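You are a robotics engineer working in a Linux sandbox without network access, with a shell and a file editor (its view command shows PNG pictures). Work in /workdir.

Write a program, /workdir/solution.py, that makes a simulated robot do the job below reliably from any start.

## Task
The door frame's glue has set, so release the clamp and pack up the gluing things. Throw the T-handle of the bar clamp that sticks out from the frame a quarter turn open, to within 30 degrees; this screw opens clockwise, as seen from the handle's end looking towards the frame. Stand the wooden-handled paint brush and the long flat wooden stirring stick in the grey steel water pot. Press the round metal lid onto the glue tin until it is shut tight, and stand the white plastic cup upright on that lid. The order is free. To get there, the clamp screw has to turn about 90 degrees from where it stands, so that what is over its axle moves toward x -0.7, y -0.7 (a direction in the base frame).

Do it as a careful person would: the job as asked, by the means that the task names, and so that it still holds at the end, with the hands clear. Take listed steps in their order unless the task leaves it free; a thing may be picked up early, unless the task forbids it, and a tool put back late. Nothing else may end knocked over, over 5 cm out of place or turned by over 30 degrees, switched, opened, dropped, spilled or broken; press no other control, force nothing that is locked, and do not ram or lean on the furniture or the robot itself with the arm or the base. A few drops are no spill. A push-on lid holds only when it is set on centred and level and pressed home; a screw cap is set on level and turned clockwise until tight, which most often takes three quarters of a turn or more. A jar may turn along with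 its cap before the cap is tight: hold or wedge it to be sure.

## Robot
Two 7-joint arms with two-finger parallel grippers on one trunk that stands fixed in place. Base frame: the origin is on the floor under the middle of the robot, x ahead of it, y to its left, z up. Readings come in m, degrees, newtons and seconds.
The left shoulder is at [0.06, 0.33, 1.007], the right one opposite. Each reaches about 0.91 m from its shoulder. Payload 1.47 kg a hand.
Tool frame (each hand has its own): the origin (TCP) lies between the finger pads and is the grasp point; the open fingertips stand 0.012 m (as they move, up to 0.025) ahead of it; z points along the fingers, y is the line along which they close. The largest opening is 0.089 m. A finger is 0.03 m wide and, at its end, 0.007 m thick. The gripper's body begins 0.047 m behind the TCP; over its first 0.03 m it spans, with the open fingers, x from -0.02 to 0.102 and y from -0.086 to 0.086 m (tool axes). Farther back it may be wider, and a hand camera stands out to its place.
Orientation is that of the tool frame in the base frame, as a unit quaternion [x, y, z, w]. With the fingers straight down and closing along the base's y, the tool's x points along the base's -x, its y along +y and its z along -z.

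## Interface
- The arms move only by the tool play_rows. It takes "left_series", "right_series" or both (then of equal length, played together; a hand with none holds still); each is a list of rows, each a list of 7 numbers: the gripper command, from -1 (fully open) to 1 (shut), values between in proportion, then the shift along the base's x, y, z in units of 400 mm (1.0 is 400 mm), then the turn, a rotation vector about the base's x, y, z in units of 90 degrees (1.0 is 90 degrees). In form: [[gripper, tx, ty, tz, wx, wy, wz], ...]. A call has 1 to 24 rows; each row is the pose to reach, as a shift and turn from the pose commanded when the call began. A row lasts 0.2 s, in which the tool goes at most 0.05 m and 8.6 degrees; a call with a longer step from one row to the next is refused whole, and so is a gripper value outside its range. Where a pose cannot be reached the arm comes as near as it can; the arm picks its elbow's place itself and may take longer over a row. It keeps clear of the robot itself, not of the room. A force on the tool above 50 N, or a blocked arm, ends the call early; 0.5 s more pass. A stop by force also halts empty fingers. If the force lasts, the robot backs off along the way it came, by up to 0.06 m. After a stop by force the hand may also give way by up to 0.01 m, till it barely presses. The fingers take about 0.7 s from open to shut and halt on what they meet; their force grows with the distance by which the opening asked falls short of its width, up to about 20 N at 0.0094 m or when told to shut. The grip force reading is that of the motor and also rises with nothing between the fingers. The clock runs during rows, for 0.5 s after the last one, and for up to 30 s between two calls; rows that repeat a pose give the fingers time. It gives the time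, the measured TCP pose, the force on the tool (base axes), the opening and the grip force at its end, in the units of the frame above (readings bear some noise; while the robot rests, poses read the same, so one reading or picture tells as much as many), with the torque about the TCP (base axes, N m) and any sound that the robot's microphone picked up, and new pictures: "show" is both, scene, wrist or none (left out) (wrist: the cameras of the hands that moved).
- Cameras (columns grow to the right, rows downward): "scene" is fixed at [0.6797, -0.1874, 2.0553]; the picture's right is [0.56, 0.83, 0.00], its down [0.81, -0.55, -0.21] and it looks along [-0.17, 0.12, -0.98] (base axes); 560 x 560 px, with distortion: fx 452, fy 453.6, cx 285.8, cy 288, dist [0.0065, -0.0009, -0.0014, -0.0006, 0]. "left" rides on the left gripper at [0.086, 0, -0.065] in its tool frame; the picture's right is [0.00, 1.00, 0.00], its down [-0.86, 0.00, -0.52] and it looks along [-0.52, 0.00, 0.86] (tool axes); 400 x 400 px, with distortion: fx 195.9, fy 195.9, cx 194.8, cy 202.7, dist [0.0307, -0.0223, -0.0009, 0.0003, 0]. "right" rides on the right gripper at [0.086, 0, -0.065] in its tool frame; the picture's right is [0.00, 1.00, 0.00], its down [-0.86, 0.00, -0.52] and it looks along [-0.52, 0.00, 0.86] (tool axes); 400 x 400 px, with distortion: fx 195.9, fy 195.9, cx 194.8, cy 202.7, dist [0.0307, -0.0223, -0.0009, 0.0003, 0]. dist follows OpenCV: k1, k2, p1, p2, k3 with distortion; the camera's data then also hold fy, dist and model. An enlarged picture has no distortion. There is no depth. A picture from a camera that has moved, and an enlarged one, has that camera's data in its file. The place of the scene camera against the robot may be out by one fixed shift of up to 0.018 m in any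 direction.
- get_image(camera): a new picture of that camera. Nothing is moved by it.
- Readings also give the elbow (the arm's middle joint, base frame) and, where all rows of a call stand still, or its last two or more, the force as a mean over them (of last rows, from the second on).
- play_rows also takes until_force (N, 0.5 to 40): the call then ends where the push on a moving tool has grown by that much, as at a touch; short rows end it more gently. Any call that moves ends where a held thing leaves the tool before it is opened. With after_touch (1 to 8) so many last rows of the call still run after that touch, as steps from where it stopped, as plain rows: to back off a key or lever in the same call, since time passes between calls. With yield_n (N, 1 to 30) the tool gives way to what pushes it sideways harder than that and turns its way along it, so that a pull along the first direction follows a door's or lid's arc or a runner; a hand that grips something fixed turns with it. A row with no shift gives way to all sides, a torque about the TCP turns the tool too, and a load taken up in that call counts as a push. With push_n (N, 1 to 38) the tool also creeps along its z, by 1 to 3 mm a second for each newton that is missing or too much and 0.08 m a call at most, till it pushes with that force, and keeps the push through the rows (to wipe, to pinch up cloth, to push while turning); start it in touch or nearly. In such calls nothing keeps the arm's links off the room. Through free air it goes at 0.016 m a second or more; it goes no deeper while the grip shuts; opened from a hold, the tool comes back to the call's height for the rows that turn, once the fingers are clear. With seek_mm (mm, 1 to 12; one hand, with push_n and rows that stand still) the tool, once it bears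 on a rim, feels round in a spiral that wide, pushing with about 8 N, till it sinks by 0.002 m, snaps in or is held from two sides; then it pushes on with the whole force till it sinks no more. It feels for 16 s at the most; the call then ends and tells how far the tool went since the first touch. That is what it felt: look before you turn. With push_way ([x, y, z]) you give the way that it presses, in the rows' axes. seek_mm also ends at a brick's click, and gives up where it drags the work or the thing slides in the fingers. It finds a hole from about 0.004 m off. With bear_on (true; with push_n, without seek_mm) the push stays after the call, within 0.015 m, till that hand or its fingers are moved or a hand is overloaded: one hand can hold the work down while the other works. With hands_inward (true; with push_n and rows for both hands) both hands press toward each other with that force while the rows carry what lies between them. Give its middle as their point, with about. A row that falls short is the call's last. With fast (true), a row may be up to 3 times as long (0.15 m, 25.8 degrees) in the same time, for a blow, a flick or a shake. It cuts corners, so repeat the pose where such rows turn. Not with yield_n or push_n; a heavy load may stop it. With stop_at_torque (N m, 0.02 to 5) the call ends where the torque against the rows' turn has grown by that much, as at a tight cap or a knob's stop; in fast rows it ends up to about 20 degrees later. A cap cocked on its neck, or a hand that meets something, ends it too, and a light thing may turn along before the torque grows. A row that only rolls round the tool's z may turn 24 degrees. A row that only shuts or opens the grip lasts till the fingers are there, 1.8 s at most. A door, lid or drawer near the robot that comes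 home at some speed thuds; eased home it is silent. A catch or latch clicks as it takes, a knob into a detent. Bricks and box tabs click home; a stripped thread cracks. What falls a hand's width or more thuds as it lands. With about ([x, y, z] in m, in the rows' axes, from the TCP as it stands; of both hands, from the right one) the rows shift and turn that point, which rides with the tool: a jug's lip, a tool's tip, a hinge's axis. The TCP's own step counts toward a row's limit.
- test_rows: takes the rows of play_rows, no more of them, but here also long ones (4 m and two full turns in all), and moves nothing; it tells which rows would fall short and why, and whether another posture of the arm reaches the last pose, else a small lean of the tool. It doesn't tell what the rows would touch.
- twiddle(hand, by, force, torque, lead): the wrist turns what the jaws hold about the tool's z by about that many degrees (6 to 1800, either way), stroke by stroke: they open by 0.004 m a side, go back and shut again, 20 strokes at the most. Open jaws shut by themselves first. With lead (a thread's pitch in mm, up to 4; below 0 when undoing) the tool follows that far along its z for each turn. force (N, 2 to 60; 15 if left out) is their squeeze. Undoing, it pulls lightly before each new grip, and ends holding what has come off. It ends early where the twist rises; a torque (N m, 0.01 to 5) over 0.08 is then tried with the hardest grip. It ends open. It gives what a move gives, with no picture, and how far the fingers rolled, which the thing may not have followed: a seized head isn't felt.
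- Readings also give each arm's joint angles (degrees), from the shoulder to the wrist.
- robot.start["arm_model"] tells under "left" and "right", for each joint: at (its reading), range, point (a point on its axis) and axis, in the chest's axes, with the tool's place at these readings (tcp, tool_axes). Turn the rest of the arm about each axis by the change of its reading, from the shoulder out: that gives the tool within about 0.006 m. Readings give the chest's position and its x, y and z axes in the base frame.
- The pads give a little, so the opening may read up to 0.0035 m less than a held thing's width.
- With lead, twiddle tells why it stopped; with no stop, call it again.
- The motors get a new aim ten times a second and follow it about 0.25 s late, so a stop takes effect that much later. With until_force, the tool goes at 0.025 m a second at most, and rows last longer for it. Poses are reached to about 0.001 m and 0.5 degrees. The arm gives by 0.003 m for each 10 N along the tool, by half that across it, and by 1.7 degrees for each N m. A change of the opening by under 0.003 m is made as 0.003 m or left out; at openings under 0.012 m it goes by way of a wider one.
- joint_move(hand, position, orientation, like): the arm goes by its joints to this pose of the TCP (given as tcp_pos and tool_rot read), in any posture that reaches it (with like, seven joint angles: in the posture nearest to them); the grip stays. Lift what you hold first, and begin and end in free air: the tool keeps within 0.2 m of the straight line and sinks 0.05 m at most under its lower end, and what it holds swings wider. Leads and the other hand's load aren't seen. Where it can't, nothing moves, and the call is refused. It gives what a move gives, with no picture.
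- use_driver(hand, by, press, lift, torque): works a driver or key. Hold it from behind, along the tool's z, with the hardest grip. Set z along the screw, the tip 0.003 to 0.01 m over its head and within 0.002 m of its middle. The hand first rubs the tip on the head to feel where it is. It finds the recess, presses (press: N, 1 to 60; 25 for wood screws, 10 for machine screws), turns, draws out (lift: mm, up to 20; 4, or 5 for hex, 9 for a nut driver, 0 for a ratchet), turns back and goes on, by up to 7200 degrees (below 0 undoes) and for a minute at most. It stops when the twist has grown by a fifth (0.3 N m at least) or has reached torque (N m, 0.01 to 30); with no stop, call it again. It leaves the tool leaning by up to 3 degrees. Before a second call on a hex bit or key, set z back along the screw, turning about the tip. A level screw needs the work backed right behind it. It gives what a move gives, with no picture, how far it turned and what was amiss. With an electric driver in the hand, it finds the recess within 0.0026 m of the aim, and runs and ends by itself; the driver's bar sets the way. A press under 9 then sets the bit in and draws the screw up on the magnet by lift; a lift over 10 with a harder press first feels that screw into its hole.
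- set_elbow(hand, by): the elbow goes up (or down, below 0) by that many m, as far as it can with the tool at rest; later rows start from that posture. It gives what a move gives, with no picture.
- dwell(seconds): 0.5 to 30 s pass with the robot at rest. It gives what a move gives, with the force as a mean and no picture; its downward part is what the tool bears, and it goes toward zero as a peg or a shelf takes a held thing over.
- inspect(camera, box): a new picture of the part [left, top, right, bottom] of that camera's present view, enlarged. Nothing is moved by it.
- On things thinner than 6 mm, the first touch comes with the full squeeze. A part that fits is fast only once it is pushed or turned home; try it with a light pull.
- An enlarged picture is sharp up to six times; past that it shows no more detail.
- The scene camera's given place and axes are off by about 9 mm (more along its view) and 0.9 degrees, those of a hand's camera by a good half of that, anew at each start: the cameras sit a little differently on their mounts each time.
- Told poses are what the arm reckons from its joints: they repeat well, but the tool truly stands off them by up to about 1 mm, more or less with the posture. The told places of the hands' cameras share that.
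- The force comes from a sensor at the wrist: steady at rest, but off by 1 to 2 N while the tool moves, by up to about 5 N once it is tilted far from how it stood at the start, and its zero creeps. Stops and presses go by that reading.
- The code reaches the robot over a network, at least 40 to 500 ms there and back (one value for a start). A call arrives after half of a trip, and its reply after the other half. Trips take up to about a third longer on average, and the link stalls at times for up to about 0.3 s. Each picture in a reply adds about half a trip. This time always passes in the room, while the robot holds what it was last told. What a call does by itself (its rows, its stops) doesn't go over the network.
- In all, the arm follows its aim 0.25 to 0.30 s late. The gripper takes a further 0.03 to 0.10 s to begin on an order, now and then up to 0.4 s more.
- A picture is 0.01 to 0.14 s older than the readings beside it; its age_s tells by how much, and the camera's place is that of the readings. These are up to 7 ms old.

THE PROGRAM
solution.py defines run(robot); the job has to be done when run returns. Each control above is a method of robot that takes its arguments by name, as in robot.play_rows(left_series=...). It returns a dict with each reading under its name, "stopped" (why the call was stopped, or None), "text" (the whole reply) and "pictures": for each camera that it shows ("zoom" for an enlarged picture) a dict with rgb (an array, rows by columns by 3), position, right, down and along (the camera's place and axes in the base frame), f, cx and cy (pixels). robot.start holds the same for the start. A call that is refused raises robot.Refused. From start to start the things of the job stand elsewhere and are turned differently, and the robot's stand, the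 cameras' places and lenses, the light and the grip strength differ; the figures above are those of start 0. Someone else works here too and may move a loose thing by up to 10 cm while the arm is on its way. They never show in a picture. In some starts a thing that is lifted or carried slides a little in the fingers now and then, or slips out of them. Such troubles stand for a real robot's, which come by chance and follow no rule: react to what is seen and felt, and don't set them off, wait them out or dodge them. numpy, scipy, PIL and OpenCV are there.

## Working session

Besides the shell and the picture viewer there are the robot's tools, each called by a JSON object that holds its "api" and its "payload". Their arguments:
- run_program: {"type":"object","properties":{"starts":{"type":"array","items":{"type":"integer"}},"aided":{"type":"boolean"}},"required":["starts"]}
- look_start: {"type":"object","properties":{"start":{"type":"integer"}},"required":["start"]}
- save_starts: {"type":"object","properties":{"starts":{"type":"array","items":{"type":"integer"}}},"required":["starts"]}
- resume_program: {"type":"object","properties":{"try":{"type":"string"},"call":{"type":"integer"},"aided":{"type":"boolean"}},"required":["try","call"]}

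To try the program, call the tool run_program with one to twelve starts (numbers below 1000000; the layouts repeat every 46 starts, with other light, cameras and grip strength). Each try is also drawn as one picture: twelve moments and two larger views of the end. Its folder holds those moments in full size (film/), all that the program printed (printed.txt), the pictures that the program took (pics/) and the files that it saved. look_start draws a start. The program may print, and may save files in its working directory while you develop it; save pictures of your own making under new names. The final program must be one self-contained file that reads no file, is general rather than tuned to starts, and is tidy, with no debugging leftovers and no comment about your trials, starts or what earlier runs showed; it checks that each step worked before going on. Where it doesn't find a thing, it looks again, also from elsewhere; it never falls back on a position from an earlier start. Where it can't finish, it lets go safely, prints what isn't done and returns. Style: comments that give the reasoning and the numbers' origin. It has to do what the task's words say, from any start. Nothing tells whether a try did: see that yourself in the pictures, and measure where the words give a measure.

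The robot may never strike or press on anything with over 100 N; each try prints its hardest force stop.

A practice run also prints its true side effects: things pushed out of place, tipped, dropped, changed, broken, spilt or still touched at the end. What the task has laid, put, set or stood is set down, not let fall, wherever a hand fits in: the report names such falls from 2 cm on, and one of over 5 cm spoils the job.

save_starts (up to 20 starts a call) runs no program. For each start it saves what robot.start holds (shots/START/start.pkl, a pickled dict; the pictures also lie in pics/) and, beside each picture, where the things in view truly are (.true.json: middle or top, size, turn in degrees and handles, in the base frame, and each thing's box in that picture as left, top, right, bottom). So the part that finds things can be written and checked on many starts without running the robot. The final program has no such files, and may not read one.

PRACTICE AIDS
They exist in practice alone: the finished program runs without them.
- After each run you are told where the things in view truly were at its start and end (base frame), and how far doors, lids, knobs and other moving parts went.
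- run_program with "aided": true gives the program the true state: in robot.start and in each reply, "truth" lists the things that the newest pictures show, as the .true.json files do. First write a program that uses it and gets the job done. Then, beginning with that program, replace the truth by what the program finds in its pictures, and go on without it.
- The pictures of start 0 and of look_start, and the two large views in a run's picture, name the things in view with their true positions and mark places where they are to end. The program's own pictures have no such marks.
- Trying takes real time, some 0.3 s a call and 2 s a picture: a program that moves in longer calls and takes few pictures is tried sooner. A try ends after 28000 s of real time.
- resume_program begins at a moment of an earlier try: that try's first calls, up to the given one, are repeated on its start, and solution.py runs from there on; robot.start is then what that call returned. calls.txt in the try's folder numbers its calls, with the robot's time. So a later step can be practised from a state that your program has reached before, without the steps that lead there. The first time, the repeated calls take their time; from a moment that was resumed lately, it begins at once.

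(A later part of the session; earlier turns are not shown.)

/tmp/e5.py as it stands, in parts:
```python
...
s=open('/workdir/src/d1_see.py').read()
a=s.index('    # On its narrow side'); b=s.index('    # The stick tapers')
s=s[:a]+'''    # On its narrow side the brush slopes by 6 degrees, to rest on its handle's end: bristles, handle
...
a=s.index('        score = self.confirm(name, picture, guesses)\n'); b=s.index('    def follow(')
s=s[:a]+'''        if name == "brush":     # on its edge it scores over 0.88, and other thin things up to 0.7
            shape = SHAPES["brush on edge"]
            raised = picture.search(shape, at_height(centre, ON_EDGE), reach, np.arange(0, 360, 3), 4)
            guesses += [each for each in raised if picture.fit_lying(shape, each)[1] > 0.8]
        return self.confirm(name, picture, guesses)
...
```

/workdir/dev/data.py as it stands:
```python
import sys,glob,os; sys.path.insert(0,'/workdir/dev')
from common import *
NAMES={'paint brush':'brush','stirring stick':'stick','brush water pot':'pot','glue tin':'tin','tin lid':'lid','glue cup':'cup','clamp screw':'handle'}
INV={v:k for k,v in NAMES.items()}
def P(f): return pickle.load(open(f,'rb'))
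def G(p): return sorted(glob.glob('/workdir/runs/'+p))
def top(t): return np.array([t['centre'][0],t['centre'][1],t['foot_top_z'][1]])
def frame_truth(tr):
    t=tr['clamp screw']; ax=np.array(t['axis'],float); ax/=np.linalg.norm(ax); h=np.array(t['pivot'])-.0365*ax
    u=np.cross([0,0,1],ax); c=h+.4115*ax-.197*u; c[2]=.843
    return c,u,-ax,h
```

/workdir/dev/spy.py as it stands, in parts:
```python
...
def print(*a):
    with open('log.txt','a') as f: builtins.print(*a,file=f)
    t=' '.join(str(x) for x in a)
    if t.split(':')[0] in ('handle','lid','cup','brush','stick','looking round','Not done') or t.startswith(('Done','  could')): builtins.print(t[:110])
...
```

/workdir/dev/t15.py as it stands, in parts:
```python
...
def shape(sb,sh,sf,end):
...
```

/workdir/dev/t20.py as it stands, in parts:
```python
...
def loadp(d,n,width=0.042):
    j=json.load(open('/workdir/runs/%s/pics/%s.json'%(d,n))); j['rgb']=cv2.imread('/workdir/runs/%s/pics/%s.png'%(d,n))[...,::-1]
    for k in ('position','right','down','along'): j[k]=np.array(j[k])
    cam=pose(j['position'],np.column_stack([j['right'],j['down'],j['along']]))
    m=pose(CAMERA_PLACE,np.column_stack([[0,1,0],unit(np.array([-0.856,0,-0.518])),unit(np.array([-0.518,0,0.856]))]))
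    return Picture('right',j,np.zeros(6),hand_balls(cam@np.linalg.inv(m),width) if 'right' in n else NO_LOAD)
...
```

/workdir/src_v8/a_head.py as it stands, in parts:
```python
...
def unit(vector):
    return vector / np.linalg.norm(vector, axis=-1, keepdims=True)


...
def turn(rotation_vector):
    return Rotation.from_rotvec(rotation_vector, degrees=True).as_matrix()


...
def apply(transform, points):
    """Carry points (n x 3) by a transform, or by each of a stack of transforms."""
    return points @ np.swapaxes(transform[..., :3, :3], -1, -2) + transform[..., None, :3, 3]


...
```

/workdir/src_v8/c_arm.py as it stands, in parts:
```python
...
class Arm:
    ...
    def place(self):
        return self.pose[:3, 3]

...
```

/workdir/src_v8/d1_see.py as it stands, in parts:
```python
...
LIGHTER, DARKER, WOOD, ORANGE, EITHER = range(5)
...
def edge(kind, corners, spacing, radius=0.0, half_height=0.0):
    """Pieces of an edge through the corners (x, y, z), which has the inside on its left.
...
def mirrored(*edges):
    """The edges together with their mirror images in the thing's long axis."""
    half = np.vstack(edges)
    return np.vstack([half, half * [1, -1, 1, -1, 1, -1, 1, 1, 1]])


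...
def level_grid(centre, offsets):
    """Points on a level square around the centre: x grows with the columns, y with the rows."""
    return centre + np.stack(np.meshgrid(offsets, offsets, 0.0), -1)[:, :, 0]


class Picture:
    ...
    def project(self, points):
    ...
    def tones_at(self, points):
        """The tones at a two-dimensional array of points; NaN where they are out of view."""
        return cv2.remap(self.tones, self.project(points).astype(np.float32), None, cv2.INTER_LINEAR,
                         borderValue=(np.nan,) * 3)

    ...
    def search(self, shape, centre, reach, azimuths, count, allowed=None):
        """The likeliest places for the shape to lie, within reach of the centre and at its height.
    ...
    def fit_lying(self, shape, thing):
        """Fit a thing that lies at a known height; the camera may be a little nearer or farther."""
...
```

View /workdir/viz/a.png

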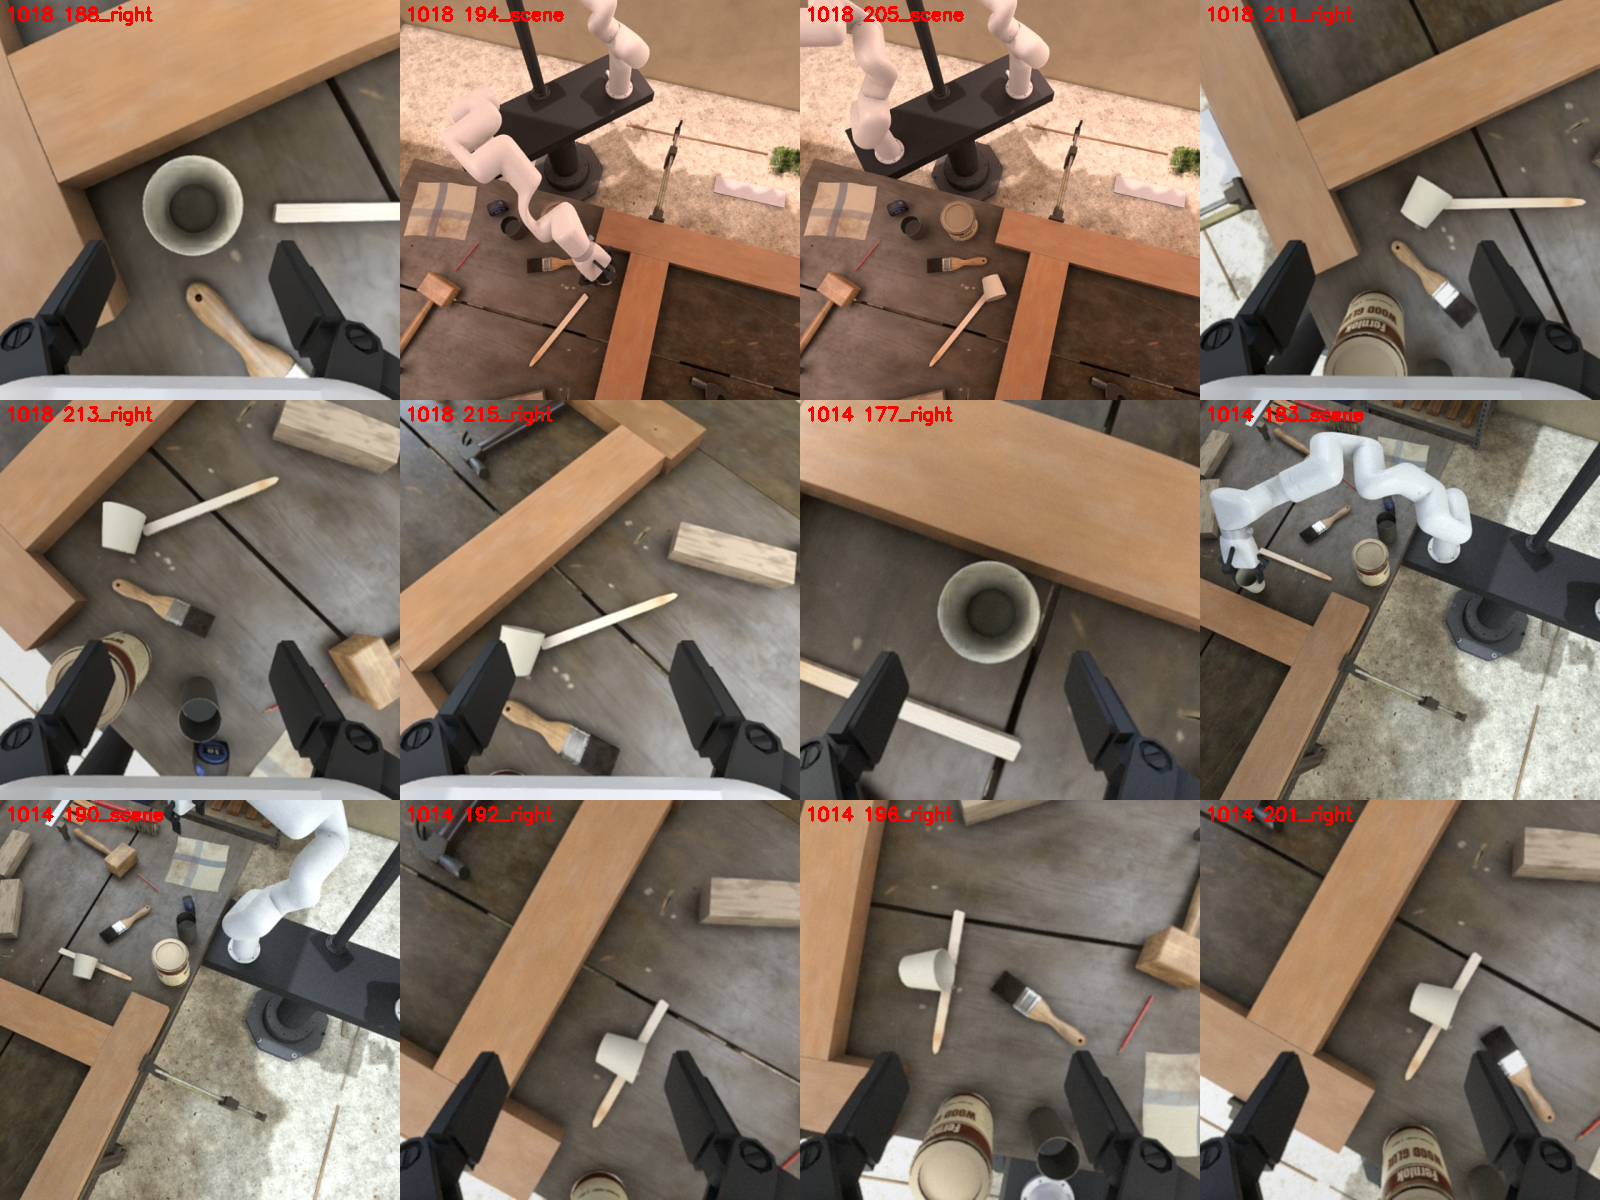

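```bash
cd /workdir; cat dev/lib2.py; cat dev/fake.py; cat dev/all.sh; cat dev/build.py; cat dev/spy.py; cat dev/drop.py; cat dev/mkresume.py
```

```text
from lib import *
from multiprocessing import Pool
CH=Chain(load(0)[0],'right')
class Off(Eyes):
    def __init__(s): super().__init__(None,[])
    def enlarge(s,p,*a): return p
def pic2(d):
    if d['cam']=='scene': b=np.column_stack(CH.balls(np.array(d['q']),d['width']))
    else: b=hand_balls(d['tool'],d['width'])
    return Picture(d['cam'],d['pic'],d['mounts'][d['cam']],b)
def est(d): return {k:Thing(*v) for k,v in d['things'].items()}
"""Kinematic stand-in for the robot: checks the planning on all layouts offline."""
import sys,time,io,contextlib; sys.path.insert(0,'/workdir/dev')
from lib import *
exec(open('/workdir/src/e_job.py').read())
CL=[(-0.405,-0.087),(-0.461,-0.311),(-0.52,-0.456)]
class Eyes(Eyes):
    def picture(s,arm=None): return None
    def follow(s,*a): return True
    def find(s,*a): return True
    def moved(s,name): return False
    def calibrate(s): pass
    def look(s,arm,name):
        if name=='lid' and s.things['lid'].place[2]>0.94 and apart(s.things['lid'].place,s.things['tin'].place)<0.01: s.things['lid']=Thing(at_height(s.things['tin'].place,0.943))
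        return s.things[name]
    def bar_angle(s,arm):
        s.k=getattr(s,'k',0)+1; return 0 if s.k==1 else 90
    def in_hand(s,arm,name,held,end): return held
class FArm(Arm):
    def play(s,poses,**kw):
        s.parked=False
        for T in poses:
            q,m=s.chain.solve(s.posture[None],T[None],3,0.02); s.posture=q[0]
            if m[0]>0.003 or s.chain.leeway(q[0])<0: raise Trouble('fake: short %.3f %s'%(m[0],q[0].round()))
        s.pose=s.aim=poses[-1]; s.text='snap'; return False
    def can_go(s,g): return True
    def grip(s,o):
        s.opening=o; s.width={0.0:s.robot.expect,CUP_GRIP:0.075}.get(o,o)
    def swing(s,q,goal):
        s.robot.swing+=np.abs(q-s.posture).max(); s.posture=q; s.pose=s.aim=s.chain.forward(q)[0] if goal is None else goal; s.parked=False
Arm=FArm
class FJob(Job):
    def attempt(s,name,*actions):
        for a in actions: a()
        return True
    def survey(s):
        for arm in s.arms: s.park(arm)
        class Sc: tones_at=lambda l: l
        s.scene=Sc
        if not s.things:
            tr=s.eyes.robot.tr; s.things.update(true_things(tr)); s.eyes.robot.edit(s.things)
            fr=s.things['frame']; at=lambda a,b: fr.place+a*fr.along+b*fr.across
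            s.clutter=[Solid(at(*CL[0]),0.865,0.04),Solid(at(*CL[1]),0.81,0.007,fr.azimuth+70,(0.06,0.004)),Solid(at(*CL[2]),0.865,0.007,fr.azimuth+165,(0.06,0.035))]
    def land(s,arm,goal,slack,force=2):
        arm.move(goal); return 0.0
    def begin(s,ways,*a,**k):
        w=super().begin(ways,*a,**k)
        s._laid=w.poses[min(1,len(w.poses)-1)]
        s.log.append('%s:%.1f%s'%(w.arm.side[0],w.cost,str(tuple(round(float(x),2) if abs(x)<1 else int(x) for x in np.atleast_1d(w.note))).replace(' ','') if w.note is not None else '')); return w
    def pick_rod(s,name,st):
        s.eyes.robot.expect=0.025 if name=='brush' else 0.02; s.log.append(name); return super().pick_rod(name,st)
    def lay_rod_anew(s,name,st,spots):
        s.log.append('RELAY'); super().lay_rod_anew(name,st,spots)
        fr=s._laid@s._held; s.things[name]=Thing(at_height(fr[:3,3],s.things[name].place[2]),bearing(fr[:3,0]))
    def ways_onto_bench(s,name,held,spots):
        s._held=held; return super().ways_onto_bench(name,held,spots)
    def calibrate(s): s.log=[]
    def drag(s,name,*a):
        if name!='lid': s.log.append('DRAG-'+name)
        return super().drag(name,*a)
def fake(s,edit=lambda things:None):
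    st,tr=load(s)
    class R: start=st; expect=0.007; swing=0
    R.tr=tr; R.edit=edit; j=FJob(R); j.log=[]; t=time.time()
    try:
        with contextlib.redirect_stdout(io.StringIO()): j.work()
        res='ok' if len(j.done)==5 else 'FAIL '+str(j.done)
    except Trouble as e: res='FAIL '+str(e)
    return ' '.join([str(s),res,'%.0fs'%(time.time()-t),str(int(R.swing))]+j.log)
if __name__=='__main__':
  for s in [int(a) for a in sys.argv[1:]] or range(46): print(fake(s),flush=True)
export OMP_NUM_THREADS=1 OPENBLAS_NUM_THREADS=1
(python3 dev/fake.py $(seq 0 2 45) > /tmp/f0.txt &  python3 dev/fake.py $(seq 1 2 45) > /tmp/f1.txt; wait); sort -n /tmp/f0.txt /tmp/f1.txt | sed 's/0\.0\([,)]\)/0\1/g; s/r://g; s/,)/)/g' > /tmp/fall.txt
import sys,glob
# usage: build.py [extra dev files...]  -> solution.py
parts=sorted(glob.glob('/workdir/src/*.py'))
only=[a[1:] for a in sys.argv[1:] if a.startswith('+')]
if only: parts=[p for p in parts if p.split('/')[-1][0] in only[0]]
parts+=[a for a in sys.argv[1:] if not a.startswith('+')]
open('/workdir/solution.py','w').write(''.join(open(p).read() for p in parts))

import pickle, builtins, time as _time
np.set_printoptions(suppress=True,precision=4,linewidth=170)
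_log=[]
def print(*a):
    with open('log.txt','a') as f: builtins.print(*a,file=f)
    t=' '.join(str(x) for x in a)
    if t.split(':')[0] in ('handle','lid','cup','brush','stick','looking round','Not done') or t.startswith(('Done','  could')): builtins.print(t[:110])
_NAMES={'paint brush':'brush','stirring stick':'stick','brush water pot':'pot','glue tin':'tin','tin lid':'lid','glue cup':'cup','clamp screw':'handle'}
class Spy:
    """dev only: logs what the truth says after each call"""
    def __init__(s,robot):
        s._r=robot; s.start=robot.start; s.Refused=robot.Refused; s.last={}; s.n=0; s.tool=None; s.w=0.089; s.gf=0; s.raw={}; s.job=None; s.q=None
    def __getattr__(s,name):
        f=getattr(s._r,name)
        def call(**kw):
            s.n+=1
            try: r=f(**kw)
            except s.Refused as e:
                print('  #%d %s REFUSED %s'%(s.n,name,str(e)[:200])); raise
            if 'right_tcp_pos' in r:
                s.tool=pose(np.array(r['right_tcp_pos']),Rotation.from_quat(r['right_tool_rot']).as_matrix()); s.w=r['right_gripper_width']; s.gf=r['right_grip_force']; s.q=r['right_joint angles']
            if name in('play_rows','joint_move','test_rows','dwell'):
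                ex=[l[:170] for l in r['text'].split('\n') if not l.startswith(('left_','right_','chest','time','every row','truth')) and 'joints allow' not in l and 'changed by as much' not in l]
                if ex: print('  #%d %s'%(s.n,name),ex)
            for t in r.get('truth',[]) if s.tool is not None else []:
                n=t['name']; s.raw[n]=t; c=np.array(t['centre'],float); rel=s.tool[:3,:3].T@(c-s.tool[:3,3])
                if n in s.last and n not in('wooden wedge','clamp screw','clamp jaw','packing block'):
                    d=np.linalg.norm(c-s.last[n][0]); dr=np.linalg.norm(rel-s.last[n][1])
                    if d>0.003 and dr>0.003 and (s.last[n][2]>=s.n-4 or s.gf<3):
                        print('  #%d(%d) MOVED'%(s.n,s.last[n][2]),n,s.last[n][0],'->',c,'rel',s.last[n][1].round(3),'->',rel.round(3),'tilt',t.get('tilt'),'yaw',t.get('yaw'),'w',s.w)
                s.last[n]=(c,rel,s.n)
            if name in('get_image','inspect'):
                cam=kw['camera']; import sys as _s
                tag='_'.join(_s._getframe(k).f_code.co_name.strip('<>') for k in (2,3))
                pickle.dump(dict(pic=r['pictures']['zoom' if name=='inspect' else cam],all=dict(s.raw),cam=cam,tag=tag,tool=s.tool,width=s.w,q=s.q,mounts=s.job.eyes.mounts,things=dict((k,(v.place,v.azimuth)) for k,v in s.job.things.items())),open('L%03d_%s%s_%s.pkl'%(s.n,cam,'Z'*(name=='inspect'),tag),'wb'))
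            return r
        return call
_confirm=Eyes.confirm
def _c(s,name,picture,guesses):
    ok=_confirm(s,name,picture,guesses); spy=s.robot; t={_NAMES.get(k):v for k,v in spy.raw.items()}
    if not ok: print('    #%d %s %s not seen'%(spy.n,picture.camera,name)); return ok
    th=s.things[name]; k='handle' if name=='frame' else name
    if k in t:
        t=t[k]; az=t.get('yaw',0) if name in RODS else 0
        if k=='handle':
            ax=unit(np.array(t['axis'],float)); p=np.array(t['pivot'])-.0365*ax; az=bearing(ax)
            if name=='frame': p=at_height(p+.4115*ax-.197*np.cross(UP,ax),FRAME); az+=90
        else: p=at_height(t['centre'],t['foot_top_z'][1])
        e=(th.place-p)*1000
        print('    #%d %s %s err %.1f %.1f %.1f az %.1f s %.2f%s'%(spy.n,picture.camera,name,e@flat(az),e@flat(az+90),e[2],wrap(th.azimuth-az),ok,' WRONG' if np.abs(e).max()>(6 if s.mounts['right'].any() else 60) else ''))
    else: print('    #%d %s %s at'%(spy.n,picture.camera,name),th.place,round(th.azimuth,1))
    return ok
Eyes.confirm=_c
_bar=Eyes.bar_angle
def _b(s,arm):
    a=_bar(s,arm); print('    bar',a,arm.side,'true',s.robot.raw.get('clamp screw',{}).get('now')); return a
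Eyes.bar_angle=_b
_st=Eyes.stands
def _s(s,name,*a):
    r=_st(s,name,*a); print("    stands",name,r if name in s.robot.job.done else "True(na) %s"%r); return r
Eyes.stands=_s
_ih=Eyes.in_hand
def _i(s,arm,name,held,end):
    r=_ih(s,arm,name,held,end); t={_NAMES.get(k):v for k,v in s.robot.raw.items()}.get(name)
    print('    held',name,'changed' if r is not held else 'same','prior',(arm.pose@held)[:3,3],'new',(arm.pose@r)[:3,3],'true',t and t['centre'],'w',arm.width); return r
Eyes.in_hand=_i
_sv=Job.survey
def _v(s): _sv(s); print('survey',sorted(s.done),sorted(s.unseen))
Job.survey=_v
_dr=Job.drag
def _d(s,name,*a): print('stroke',name); return _dr(s,name,*a)
Job.drag=_d
_bg=Job.begin
def _g(s,*a,**k):
    w=_bg(s,*a,**k); print('    begin side ',w.arm.side,w.note,round(w.cost,2),'off %.0f'%np.abs(w.arm.posture-w.posture).max()); return w
Job.begin=_g
_la=Job.lay_rod_anew
def _l(s,name,*a): print('RELAY',name); return _la(s,name,*a)
Job.lay_rod_anew=_l
_cb=Job.calibrate
def _k(s):
    _cb(s); print('survey hidden',[(h.centre[:2].round(3),np.round(h.halves,3),h.top) for h in s.hidden_clutter])
Job.calibrate=_k
_init=Job.__init__
def _j(s,robot): _init(s,robot); robot.job=s
Job.__init__=_j
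_run=run
def run(robot):
    try: _run(Spy(robot))
    except Exception:
        import traceback; print(traceback.format_exc()); raise

# dev only: lets a carried rod fall now and then, to see where it lands and whether it is found again
_left={'brush':4,'stick':3}; _now=[None]; _rng=[None]
_pick=Job.pick_rod
def _p(s,name,styles):
    if _rng[0] is None: _rng[0]=np.random.default_rng(int(s.things['pot'].place[0]*1e5))
    r=_pick(s,name,styles)
    if _left[name]>0: _now[0]=[name,int(_rng[0].integers(1,14))]
    return r
Job.pick_rod=_p
_play=Arm.play
def _pl(s,poses,retries=3,**o):
    if _now[0] and s.taken and not o:
        name,k=_now[0]
        if k<len(poses) and k<20:
            _now[0]=None; _left[name]-=1; chunk=poses[:k+3]; rows=s.rows(chunk); key=s.side+'_series'
            for r in rows[key][k:]: r[0]=-0.2
            rep=s.robot.play_rows(**rows); s.read(rep); s.aim=s.pose; s.taken_=s.taken
            t=s.taken; s.taken=None; s.grip(0.05); s.grip(0.0); s.taken=t
            tr=s.robot.raw.get('paint brush' if name=='brush' else 'stirring stick')
            print('DROP',name,'hand',s.place.round(2),'->',tr['centre'],tr['tilt'],tr['yaw'])
            raise Trouble('test drop')
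        _now[0][1]=max(k-len(poses),0)
    elif not s.taken: _now[0]=None
    return _play(s,poses,retries,**o)
Arm.play=_pl
# usage: mkresume.py PKL done,names -> /tmp/resume.py (dev extra presetting the Job state)
import sys,pickle,numpy as np
sys.path.insert(0,'/workdir/dev')
from data import load
d=pickle.load(open(sys.argv[1],'rb')); st=load(0)[0]
def L(x): return {k:L(v) for k,v in x.items()} if isinstance(x,dict) else np.array(x).tolist()
open('/tmp/resume.py','w').write('''
_ST=%r
_TH=%r
_MO=%r
_run2=run
def run(robot):
    for k,v in _ST.items(): robot.start.setdefault(k,v)
    _run2(robot)
_init2=Job.__init__
def _j2(s,robot):
    _init2(s,robot); s.things.update({k:Thing(np.array(p),a) for k,(p,a) in _TH.items()}); s.eyes.mounts={k:np.array(v) for k,v in _MO.items()}; s.done|=set(%r)
Job.__init__=_j2
Job.calibrate=lambda s:None
'''%({k:L(st[k]) for k in ('arm_model','chest position','chest axes')},{k:(p.tolist(),float(a)) for k,(p,a) in d['things'].items()},L(d['mounts']),sys.argv[2].split(',')))
if 'brush' in sys.argv[2]:
    open('/tmp/resume.py','a').write('''
_init3=Job.__init__
def _j3(s,robot):
    _init3(s,robot); s.pot_side=s.things['brush'].azimuth; s.before['brush']=None
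Job.__init__=_j3
_st3=Eyes.stands
Eyes.stands=lambda s,name,*a: True if name=='brush' else _st3(s,name,*a)
''')
```

```bash
cd /workdir; ls runs/033_start1018/ ; ls runs/033_start1018/pics | grep png | sed -n 75,140p | tr '\n' ' '; echo; ls runs/033_start1014/pics | grep png | sed -n 70,150p | tr '\n' ' '; nproc; cat runs/033_start1018/printed.txt
```

```text
calls.txt
film
film.png
pics
printed.txt
solution.py
156_right.png 173_scene.png 174_zoom.png 175_zoom.png 176_zoom.png 177_zoom.png 178_zoom.png 179_zoom.png 180_zoom.png 186_right.png 188_right.png 194_scene.png 195_zoom.png 196_zoom.png 197_zoom.png 205_scene.png 206_zoom.png 207_zoom.png 208_zoom.png 211_right.png 213_right.png 215_right.png 218_right.png 219_zoom.png 220_zoom.png 222_right.png 223_zoom.png 224_zoom.png 226_right.png 227_zoom.png 228_zoom.png 229_zoom.png 230_zoom.png 231_zoom.png 232_zoom.png 237_right.png 239_right.png 246_right.png 252_right.png 254_right.png 263_right.png 272_scene.png 273_zoom.png 274_right.png 278_right.png 279_scene.png 280_zoom.png 286_scene.png 287_zoom.png 288_zoom.png 289_zoom.png 293_right.png 294_zoom.png 296_right.png 298_right.png 300_right.png 301_zoom.png 302_zoom.png 305_right.png 306_zoom.png 308_right.png 309_zoom.png 310_zoom.png 311_zoom.png 312_zoom.png 313_zoom.png 
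168_zoom.png 169_zoom.png 175_right.png 177_right.png 183_scene.png 184_zoom.png 190_scene.png 192_right.png 193_zoom.png 194_zoom.png 196_right.png 197_zoom.png 198_zoom.png 199_zoom.png 201_right.png 202_zoom.png 203_zoom.png 206_right.png 207_zoom.png 208_zoom.png 212_right.png 213_zoom.png 214_zoom.png 215_zoom.png 217_right.png 218_zoom.png 219_zoom.png 220_zoom.png 221_zoom.png 223_zoom.png 224_zoom.png 225_zoom.png 229_right.png 231_right.png 240_right.png 247_scene.png 248_zoom.png 249_right.png 253_right.png 254_scene.png 255_zoom.png 260_scene.png 263_right.png 264_zoom.png 265_zoom.png 267_right.png 269_right.png 270_zoom.png 271_zoom.png 273_right.png 274_zoom.png 275_zoom.png 280_right.png 281_zoom.png 282_zoom.png 284_right.png 285_zoom.png 286_zoom.png 287_zoom.png 288_zoom.png 289_zoom.png 290_zoom.png 295_right.png 297_right.png 309_scene.png 310_zoom.png 313_right.png 314_zoom.png 315_zoom.png 317_right.png 319_right.png 320_zoom.png 321_zoom.png 323_right.png 324_zoom.png 329_right.png 330_zoom.png 332_right.png 333_zoom.png 334_zoom.png 335_zoom.png 2
cup: right arm: stopped in row 6 (right hand): the held thing left the tool; the commanded pose is now the measured one
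Not done: stand the cup on the lid.
```

```bash
cd /workdir; cat dev/lib.py | head -60; cat > dev/t22.py <<'EOF'
from t20 import *
import time
def cup_shape(base=0.028,rim=0.038,L=0.075):
    slope=np.degrees(np.arctan((rim-base)/L)); axes=turn([0,-slope,0])
    sides=[edge(LIGHTER,np.array([(x+0.001,0,0),(x-0.001,0,0)])@axes.T,1,(rim+base)/2+x*(rim-base)/L) for x in np.linspace(-0.032,0.032,10)]
    ends=[edge(LIGHTER,np.array([(end*L/2,y-end*0.001,0),(end*L/2,y+end*0.001,0)])@axes.T,1,0,np.sqrt(r*r-y*y)) for end,r in((1,rim),(-1,base)) for y in np.linspace(0.1*r,0.8*r,5)]
    class S(Shape):
        def seen_from(self,eye):
            points,tangents,(radius,hh)=self.pieces[:,:3],self.pieces[:,3:6],self.pieces[:,7:].T
            normals=unit(np.cross(tangents,eye-points)); up=axes[:,2]
            return points+radius[:,None]*normals+np.outer(hh*np.sign(normals@up),up),normals
    return S(mirrored(*sides,*ends),0.003,360,0.7)
def draw(p,shape,th,img,tag):
    pts,_=shape.seen_from(apply(np.linalg.inv(th.pose),p.eye[None])[0]); px=p.project(apply(th.pose,pts)); c=px.mean(0); h=max(np.ptp(px,axis=0).max()*0.9,15)
    k=300/(2*h); M=np.array([[k,0,150-k*c[0]],[0,k,150-k*c[1]]]); t=cv2.warpAffine(img,M,(300,300),flags=cv2.INTER_CUBIC)
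    for q in px: cv2.circle(t,tuple(np.round(k*(q-c)+150).astype(int)),2,(0,0,255),-1)
    cv2.putText(t,tag,(3,15),0,0.45,(0,255,255),1); return t
if __name__=='__main__':
    sh=cup_shape(); tiles=[]
    for d,c,ns in (('033_start1018',(0.798,-0.222),('205_scene','211_right','213_right','215_right','222_right','226_right','272_scene')),('033_start1014',None,('190_scene','192_right','196_right','201_right','206_right'))):
        for n in ns:
            p=loadp(d,n,0.089); t=time.time(); g=[]
            cen=np.array([0.65,-0.4 if c else -0.7,0.834])
            for m in level_grid(cen,np.arange(-0.375,0.4,0.15)).reshape(-1,3): g+=p.search(sh,m,0.08,np.arange(0,360,6),1)
            f=sorted((p.fit_lying(sh,x) for x in g),key=lambda e:-e[1])
            print(d,n,'%.1fs'%(time.time()-t),[(x.place[:2].round(3).tolist(),round(x.azimuth),round(s,2)) for x,s in f[:3]])
            tiles.append(draw(p,sh,f[0][0],cv2.imread('/workdir/runs/%s/pics/%s.png'%(d,n)),n+' %.2f'%f[0][1]))
    cv2.imwrite('/workdir/viz/a.png',np.vstack([np.hstack(tiles[i:i+4]) for i in range(0,12,4)]))
EOF
cd dev && python3 t22.py
```

```text
import sys,time; sys.path.insert(0,'/workdir/dev')
from data import *
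exec(''.join(open(f'/workdir/src/{n}.py').read() for n in ('a_head','b_plan','c_arm','d1_see','d2_eyes')))
np.set_printoptions(suppress=True,precision=3,linewidth=170)
def true_things(tr):
    out={}
    for k,t in tr.items():
        n=NAMES.get(k)
        if n=='handle':
            c,u,v,h=frame_truth(tr); out['handle']=Thing(at_height(h,AXLE),bearing(-v)); out['frame']=Thing(c,bearing(u))
        elif n: out[n]=Thing(top(t),t['yaw'] if n in('brush','stick') else 0.0)
    return out
def hand_balls(tool,width):
    b=np.vstack([finger_balls(width),HAND_BALLS[:6]]); return np.column_stack([apply(tool,b[:,:3]),b[:,3]])
def pic_of(d):
    b=hand_balls(d['tool'],d['width']) if d.get('tool') is not None and d['cam']!='scene' else NO_LOAD
    return Picture(d['cam'],d['pic'],np.zeros(6),b)
033_start1018 205_scene 1.3s [([0.789, -0.225], 348, np.float64(0.91)), ([0.27, -0.177], 79, np.float64(0.64)), ([0.509, -0.721], 25, np.float64(0.64))]
033_start1018 211_right 1.3s [([0.802, -0.22], 348, np.float64(0.86)), ([0.802, -0.22], 348, np.float64(0.85)), ([0.65, -0.074], 323, np.float64(0.58))]
033_start1018 213_right 1.3s [([0.803, -0.221], 348, np.float64(0.9)), ([0.803, -0.221], 347, np.float64(0.86)), ([1.044, -0.576], 253, np.float64(0.83))]
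033_start1018 215_right 1.3s [([0.802, -0.223], 348, np.float64(0.86)), ([0.802, -0.223], 348, np.float64(0.85)), ([1.013, -0.56], 258, np.float64(0.56))]
033_start1018 222_right 1.3s [([0.801, -0.221], 347, np.float64(0.84)), ([0.801, -0.221], 346, np.float64(0.84)), ([0.243, -0.483], 240, np.float64(0.7))]
033_start1018 226_right 1.3s [([0.542, -0.694], 297, np.float64(0.69)), ([0.801, -0.227], 348, np.float64(0.62)), ([0.801, -0.227], 348, np.float64(0.62))]
033_start1018 272_scene 1.3s [([0.789, -0.225], 348, np.float64(0.97)), ([1.011, -0.57], 258, np.float64(0.66)), ([0.27, -0.177], 79, np.float64(0.65))]
033_start1014 190_scene 1.3s [([0.361, -1.147], 210, np.float64(0.79)), ([0.395, -0.796], 190, np.float64(0.71)), ([0.693, -0.383], 8, np.float64(0.55))]
033_start1014 192_right 1.3s [([0.412, -0.81], 189, np.float64(0.87)), ([0.969, -1.06], 87, np.float64(0.56)), ([0.916, -0.957], 352, np.float64(0.5))]
033_start1014 196_right 1.3s [([0.411, -0.813], 188, np.float64(0.81)), ([0.395, -0.447], 344, np.float64(0.62)), ([0.392, -0.351], 9, np.float64(0.54))]
033_start1014 201_right 1.3s [([0.412, -0.81], 190, np.float64(0.88)), ([0.915, -0.951], 354, np.float64(0.67)), ([0.71, -0.423], 2, np.float64(0.55))]
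033_start1014 206_right 1.3s [([0.414, -0.815], 194, np.float64(0.77)), ([0.611, -0.383], 92, np.float64(0.61)), ([0.394, -0.84], 85, np.float64(0.55))]
```

View /workdir/viz/a.png

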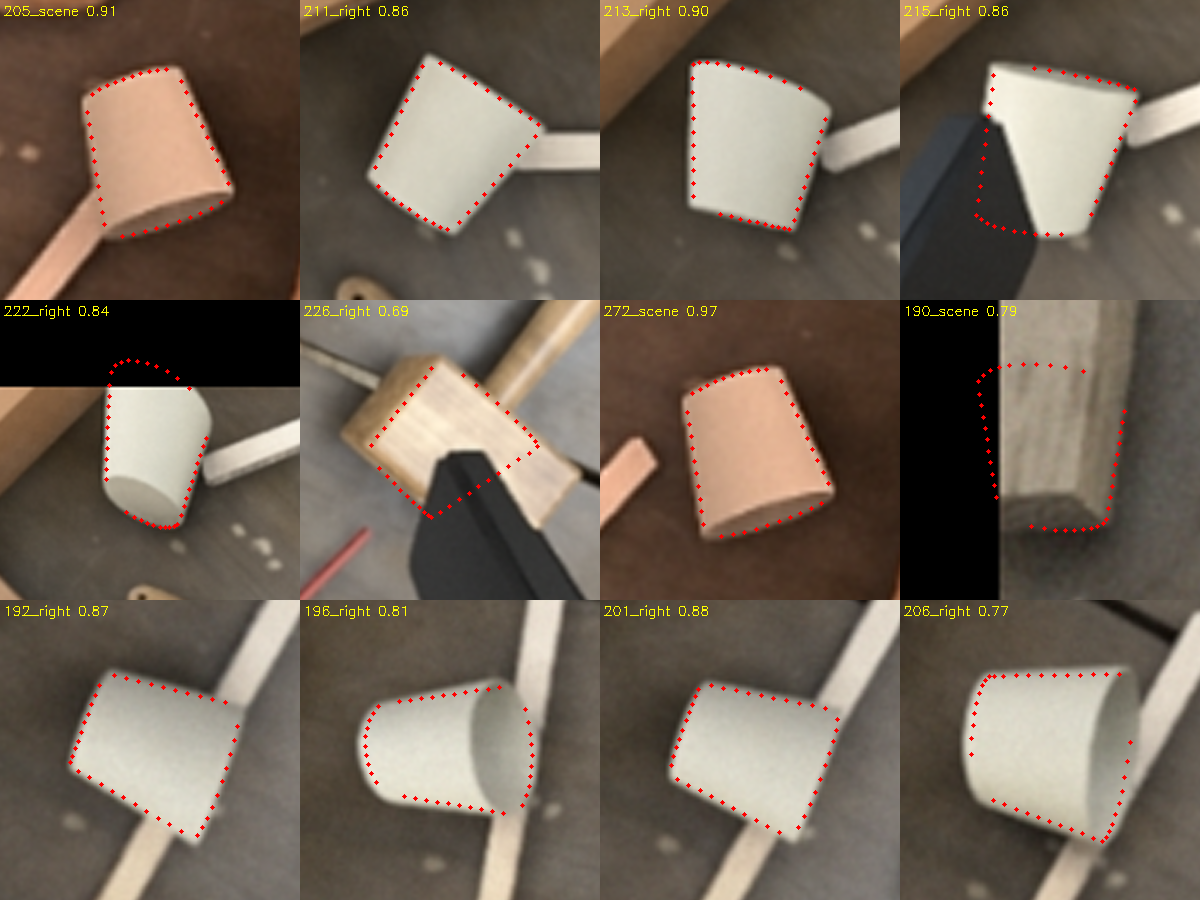

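```bash
cd /workdir/dev; cat > t23.py <<'EOF'
from t22 import *
sh=cup_shape(0.030,0.039,0.076)
def steps(p,th):
    pts,n=sh.seen_from(apply(np.linalg.inv(th.pose),p.eye[None])[0])
    t=p.tones_at(apply(th.pose,np.array([pts-0.005*n,pts+0.005*n]))); d=t[0]-t[1]
    return np.nanpercentile(d,[15,50,85],axis=0).T.round(2).tolist()
for d,c,ns in (('033_start1018',(0.798,-0.222),('205_scene','211_right','213_right','226_right','272_scene')),('033_start1014',None,('190_scene','192_right','196_right','201_right','206_right'))):
    for n in ns:
        p=loadp(d,n,0.089); g=[]
        cen=np.array([0.65,-0.4 if c else -0.7,0.834])
        for m in level_grid(cen,np.arange(-0.375,0.4,0.15)).reshape(-1,3): g+=p.search(sh,m,0.08,np.arange(0,360,6),1)
        f=sorted((p.fit_lying(sh,x) for x in g),key=lambda e:-e[1])
        for x,s in f[:3]:
            if s>0.6: print(n,x.place[:2].round(3).tolist(),round(s,2),[[float('%.2f'%v) for v in r] for r in steps(p,x)])
EOF
python3 t23.py; sed -n 1,40p data.py
```

```text
205_scene [0.789, -0.225] 0.93 [[0.66, 0.98, 1.54], [-0.18, -0.11, -0.06], [-0.19, -0.09, -0.05]]
205_scene [0.522, -0.703] 0.7 [[0.01, 0.24, 0.58], [-0.14, -0.0, 0.16], [-0.22, -0.0, 0.25]]
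205_scene [0.509, -0.72] 0.64 [[0.17, 0.37, 0.56], [-0.14, -0.04, 0.02], [-0.21, -0.06, 0.02]]
211_right [0.802, -0.22] 0.94 [[0.84, 1.05, 1.47], [-0.09, -0.07, -0.05], [-0.12, -0.05, -0.01]]
211_right [0.802, -0.22] 0.94 [[0.84, 1.05, 1.47], [-0.09, -0.07, -0.05], [-0.12, -0.05, -0.01]]
213_right [0.803, -0.221] 0.98 [[1.05, 1.2, 1.43], [-0.12, -0.09, -0.06], [-0.17, -0.09, -0.04]]
213_right [0.531, -0.724] 0.82 [[0.26, 0.47, 0.57], [-0.12, -0.1, -0.05], [-0.21, -0.17, -0.09]]
213_right [1.046, -0.577] 0.79 [[0.25, 0.29, 0.83], [-0.03, -0.02, -0.01], [-0.05, -0.02, 0.01]]
226_right [0.541, -0.694] 0.69 [[0.08, 0.39, 0.58], [-0.11, -0.01, 0.15], [-0.2, 0.01, 0.22]]
272_scene [0.789, -0.225] 1.0 [[0.7, 1.05, 1.57], [-0.15, -0.11, -0.08], [-0.23, -0.09, -0.06]]
272_scene [0.522, -0.703] 0.69 [[-0.01, 0.23, 0.56], [-0.11, 0.0, 0.15], [-0.21, 0.0, 0.24]]
272_scene [0.509, -0.719] 0.65 [[0.15, 0.35, 0.51], [-0.12, -0.02, 0.03], [-0.21, -0.05, 0.02]]
190_scene [0.361, -1.149] 0.78 [[-0.02, 0.46, 0.55], [-0.01, 0.01, 0.04], [-0.01, 0.02, 0.05]]
190_scene [0.396, -0.799] 0.72 [[0.49, 0.7, 1.31], [-0.07, -0.05, -0.02], [-0.05, -0.02, 0.01]]
190_scene [0.354, -1.153] 0.61 [[-0.06, 0.41, 0.56], [-0.01, 0.01, 0.03], [-0.01, 0.02, 0.05]]
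192_right [0.412, -0.81] 0.92 [[0.58, 1.01, 1.15], [-0.08, -0.06, -0.04], [-0.06, -0.03, -0.01]]
192_right [0.972, -1.054] 0.69 [[-0.06, 0.37, 0.49], [-0.14, -0.04, 0.01], [-0.1, -0.07, 0.02]]
196_right [0.411, -0.813] 0.83 [[0.38, 0.87, 1.07], [-0.09, -0.07, -0.05], [-0.1, -0.07, -0.01]]
196_right [0.412, -0.449] 0.7 [[0.08, 0.19, 0.86], [-0.07, -0.06, -0.04], [-0.13, -0.08, -0.06]]
201_right [0.413, -0.81] 0.93 [[0.66, 0.85, 1.28], [-0.09, -0.06, -0.03], [-0.1, -0.03, -0.01]]
201_right [0.918, -0.953] 0.62 [[-0.02, 0.81, 0.93], [-0.09, -0.06, 0.0], [-0.14, -0.11, -0.01]]
206_right [0.414, -0.815] 0.81 [[0.3, 0.81, 1.19], [-0.09, -0.06, -0.02], [-0.08, -0.05, -0.01]]
206_right [0.612, -0.374] 0.6 [[0.41, 0.64, 0.87], [-0.06, -0.03, -0.02], [-0.11, -0.08, -0.04]]
import sys,glob,os; sys.path.insert(0,'/workdir/dev')
from common import *
NAMES={'paint brush':'brush','stirring stick':'stick','brush water pot':'pot','glue tin':'tin','tin lid':'lid','glue cup':'cup','clamp screw':'handle'}
INV={v:k for k,v in NAMES.items()}
def P(f): return pickle.load(open(f,'rb'))
def G(p): return sorted(glob.glob('/workdir/runs/'+p))
def top(t): return np.array([t['centre'][0],t['centre'][1],t['foot_top_z'][1]])
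def frame_truth(tr):
    t=tr['clamp screw']; ax=np.array(t['axis'],float); ax/=np.linalg.norm(ax); h=np.array(t['pivot'])-.0365*ax
    u=np.cross([0,0,1],ax); c=h+.4115*ax-.197*u; c[2]=.843
    return c,u,-ax,h
```

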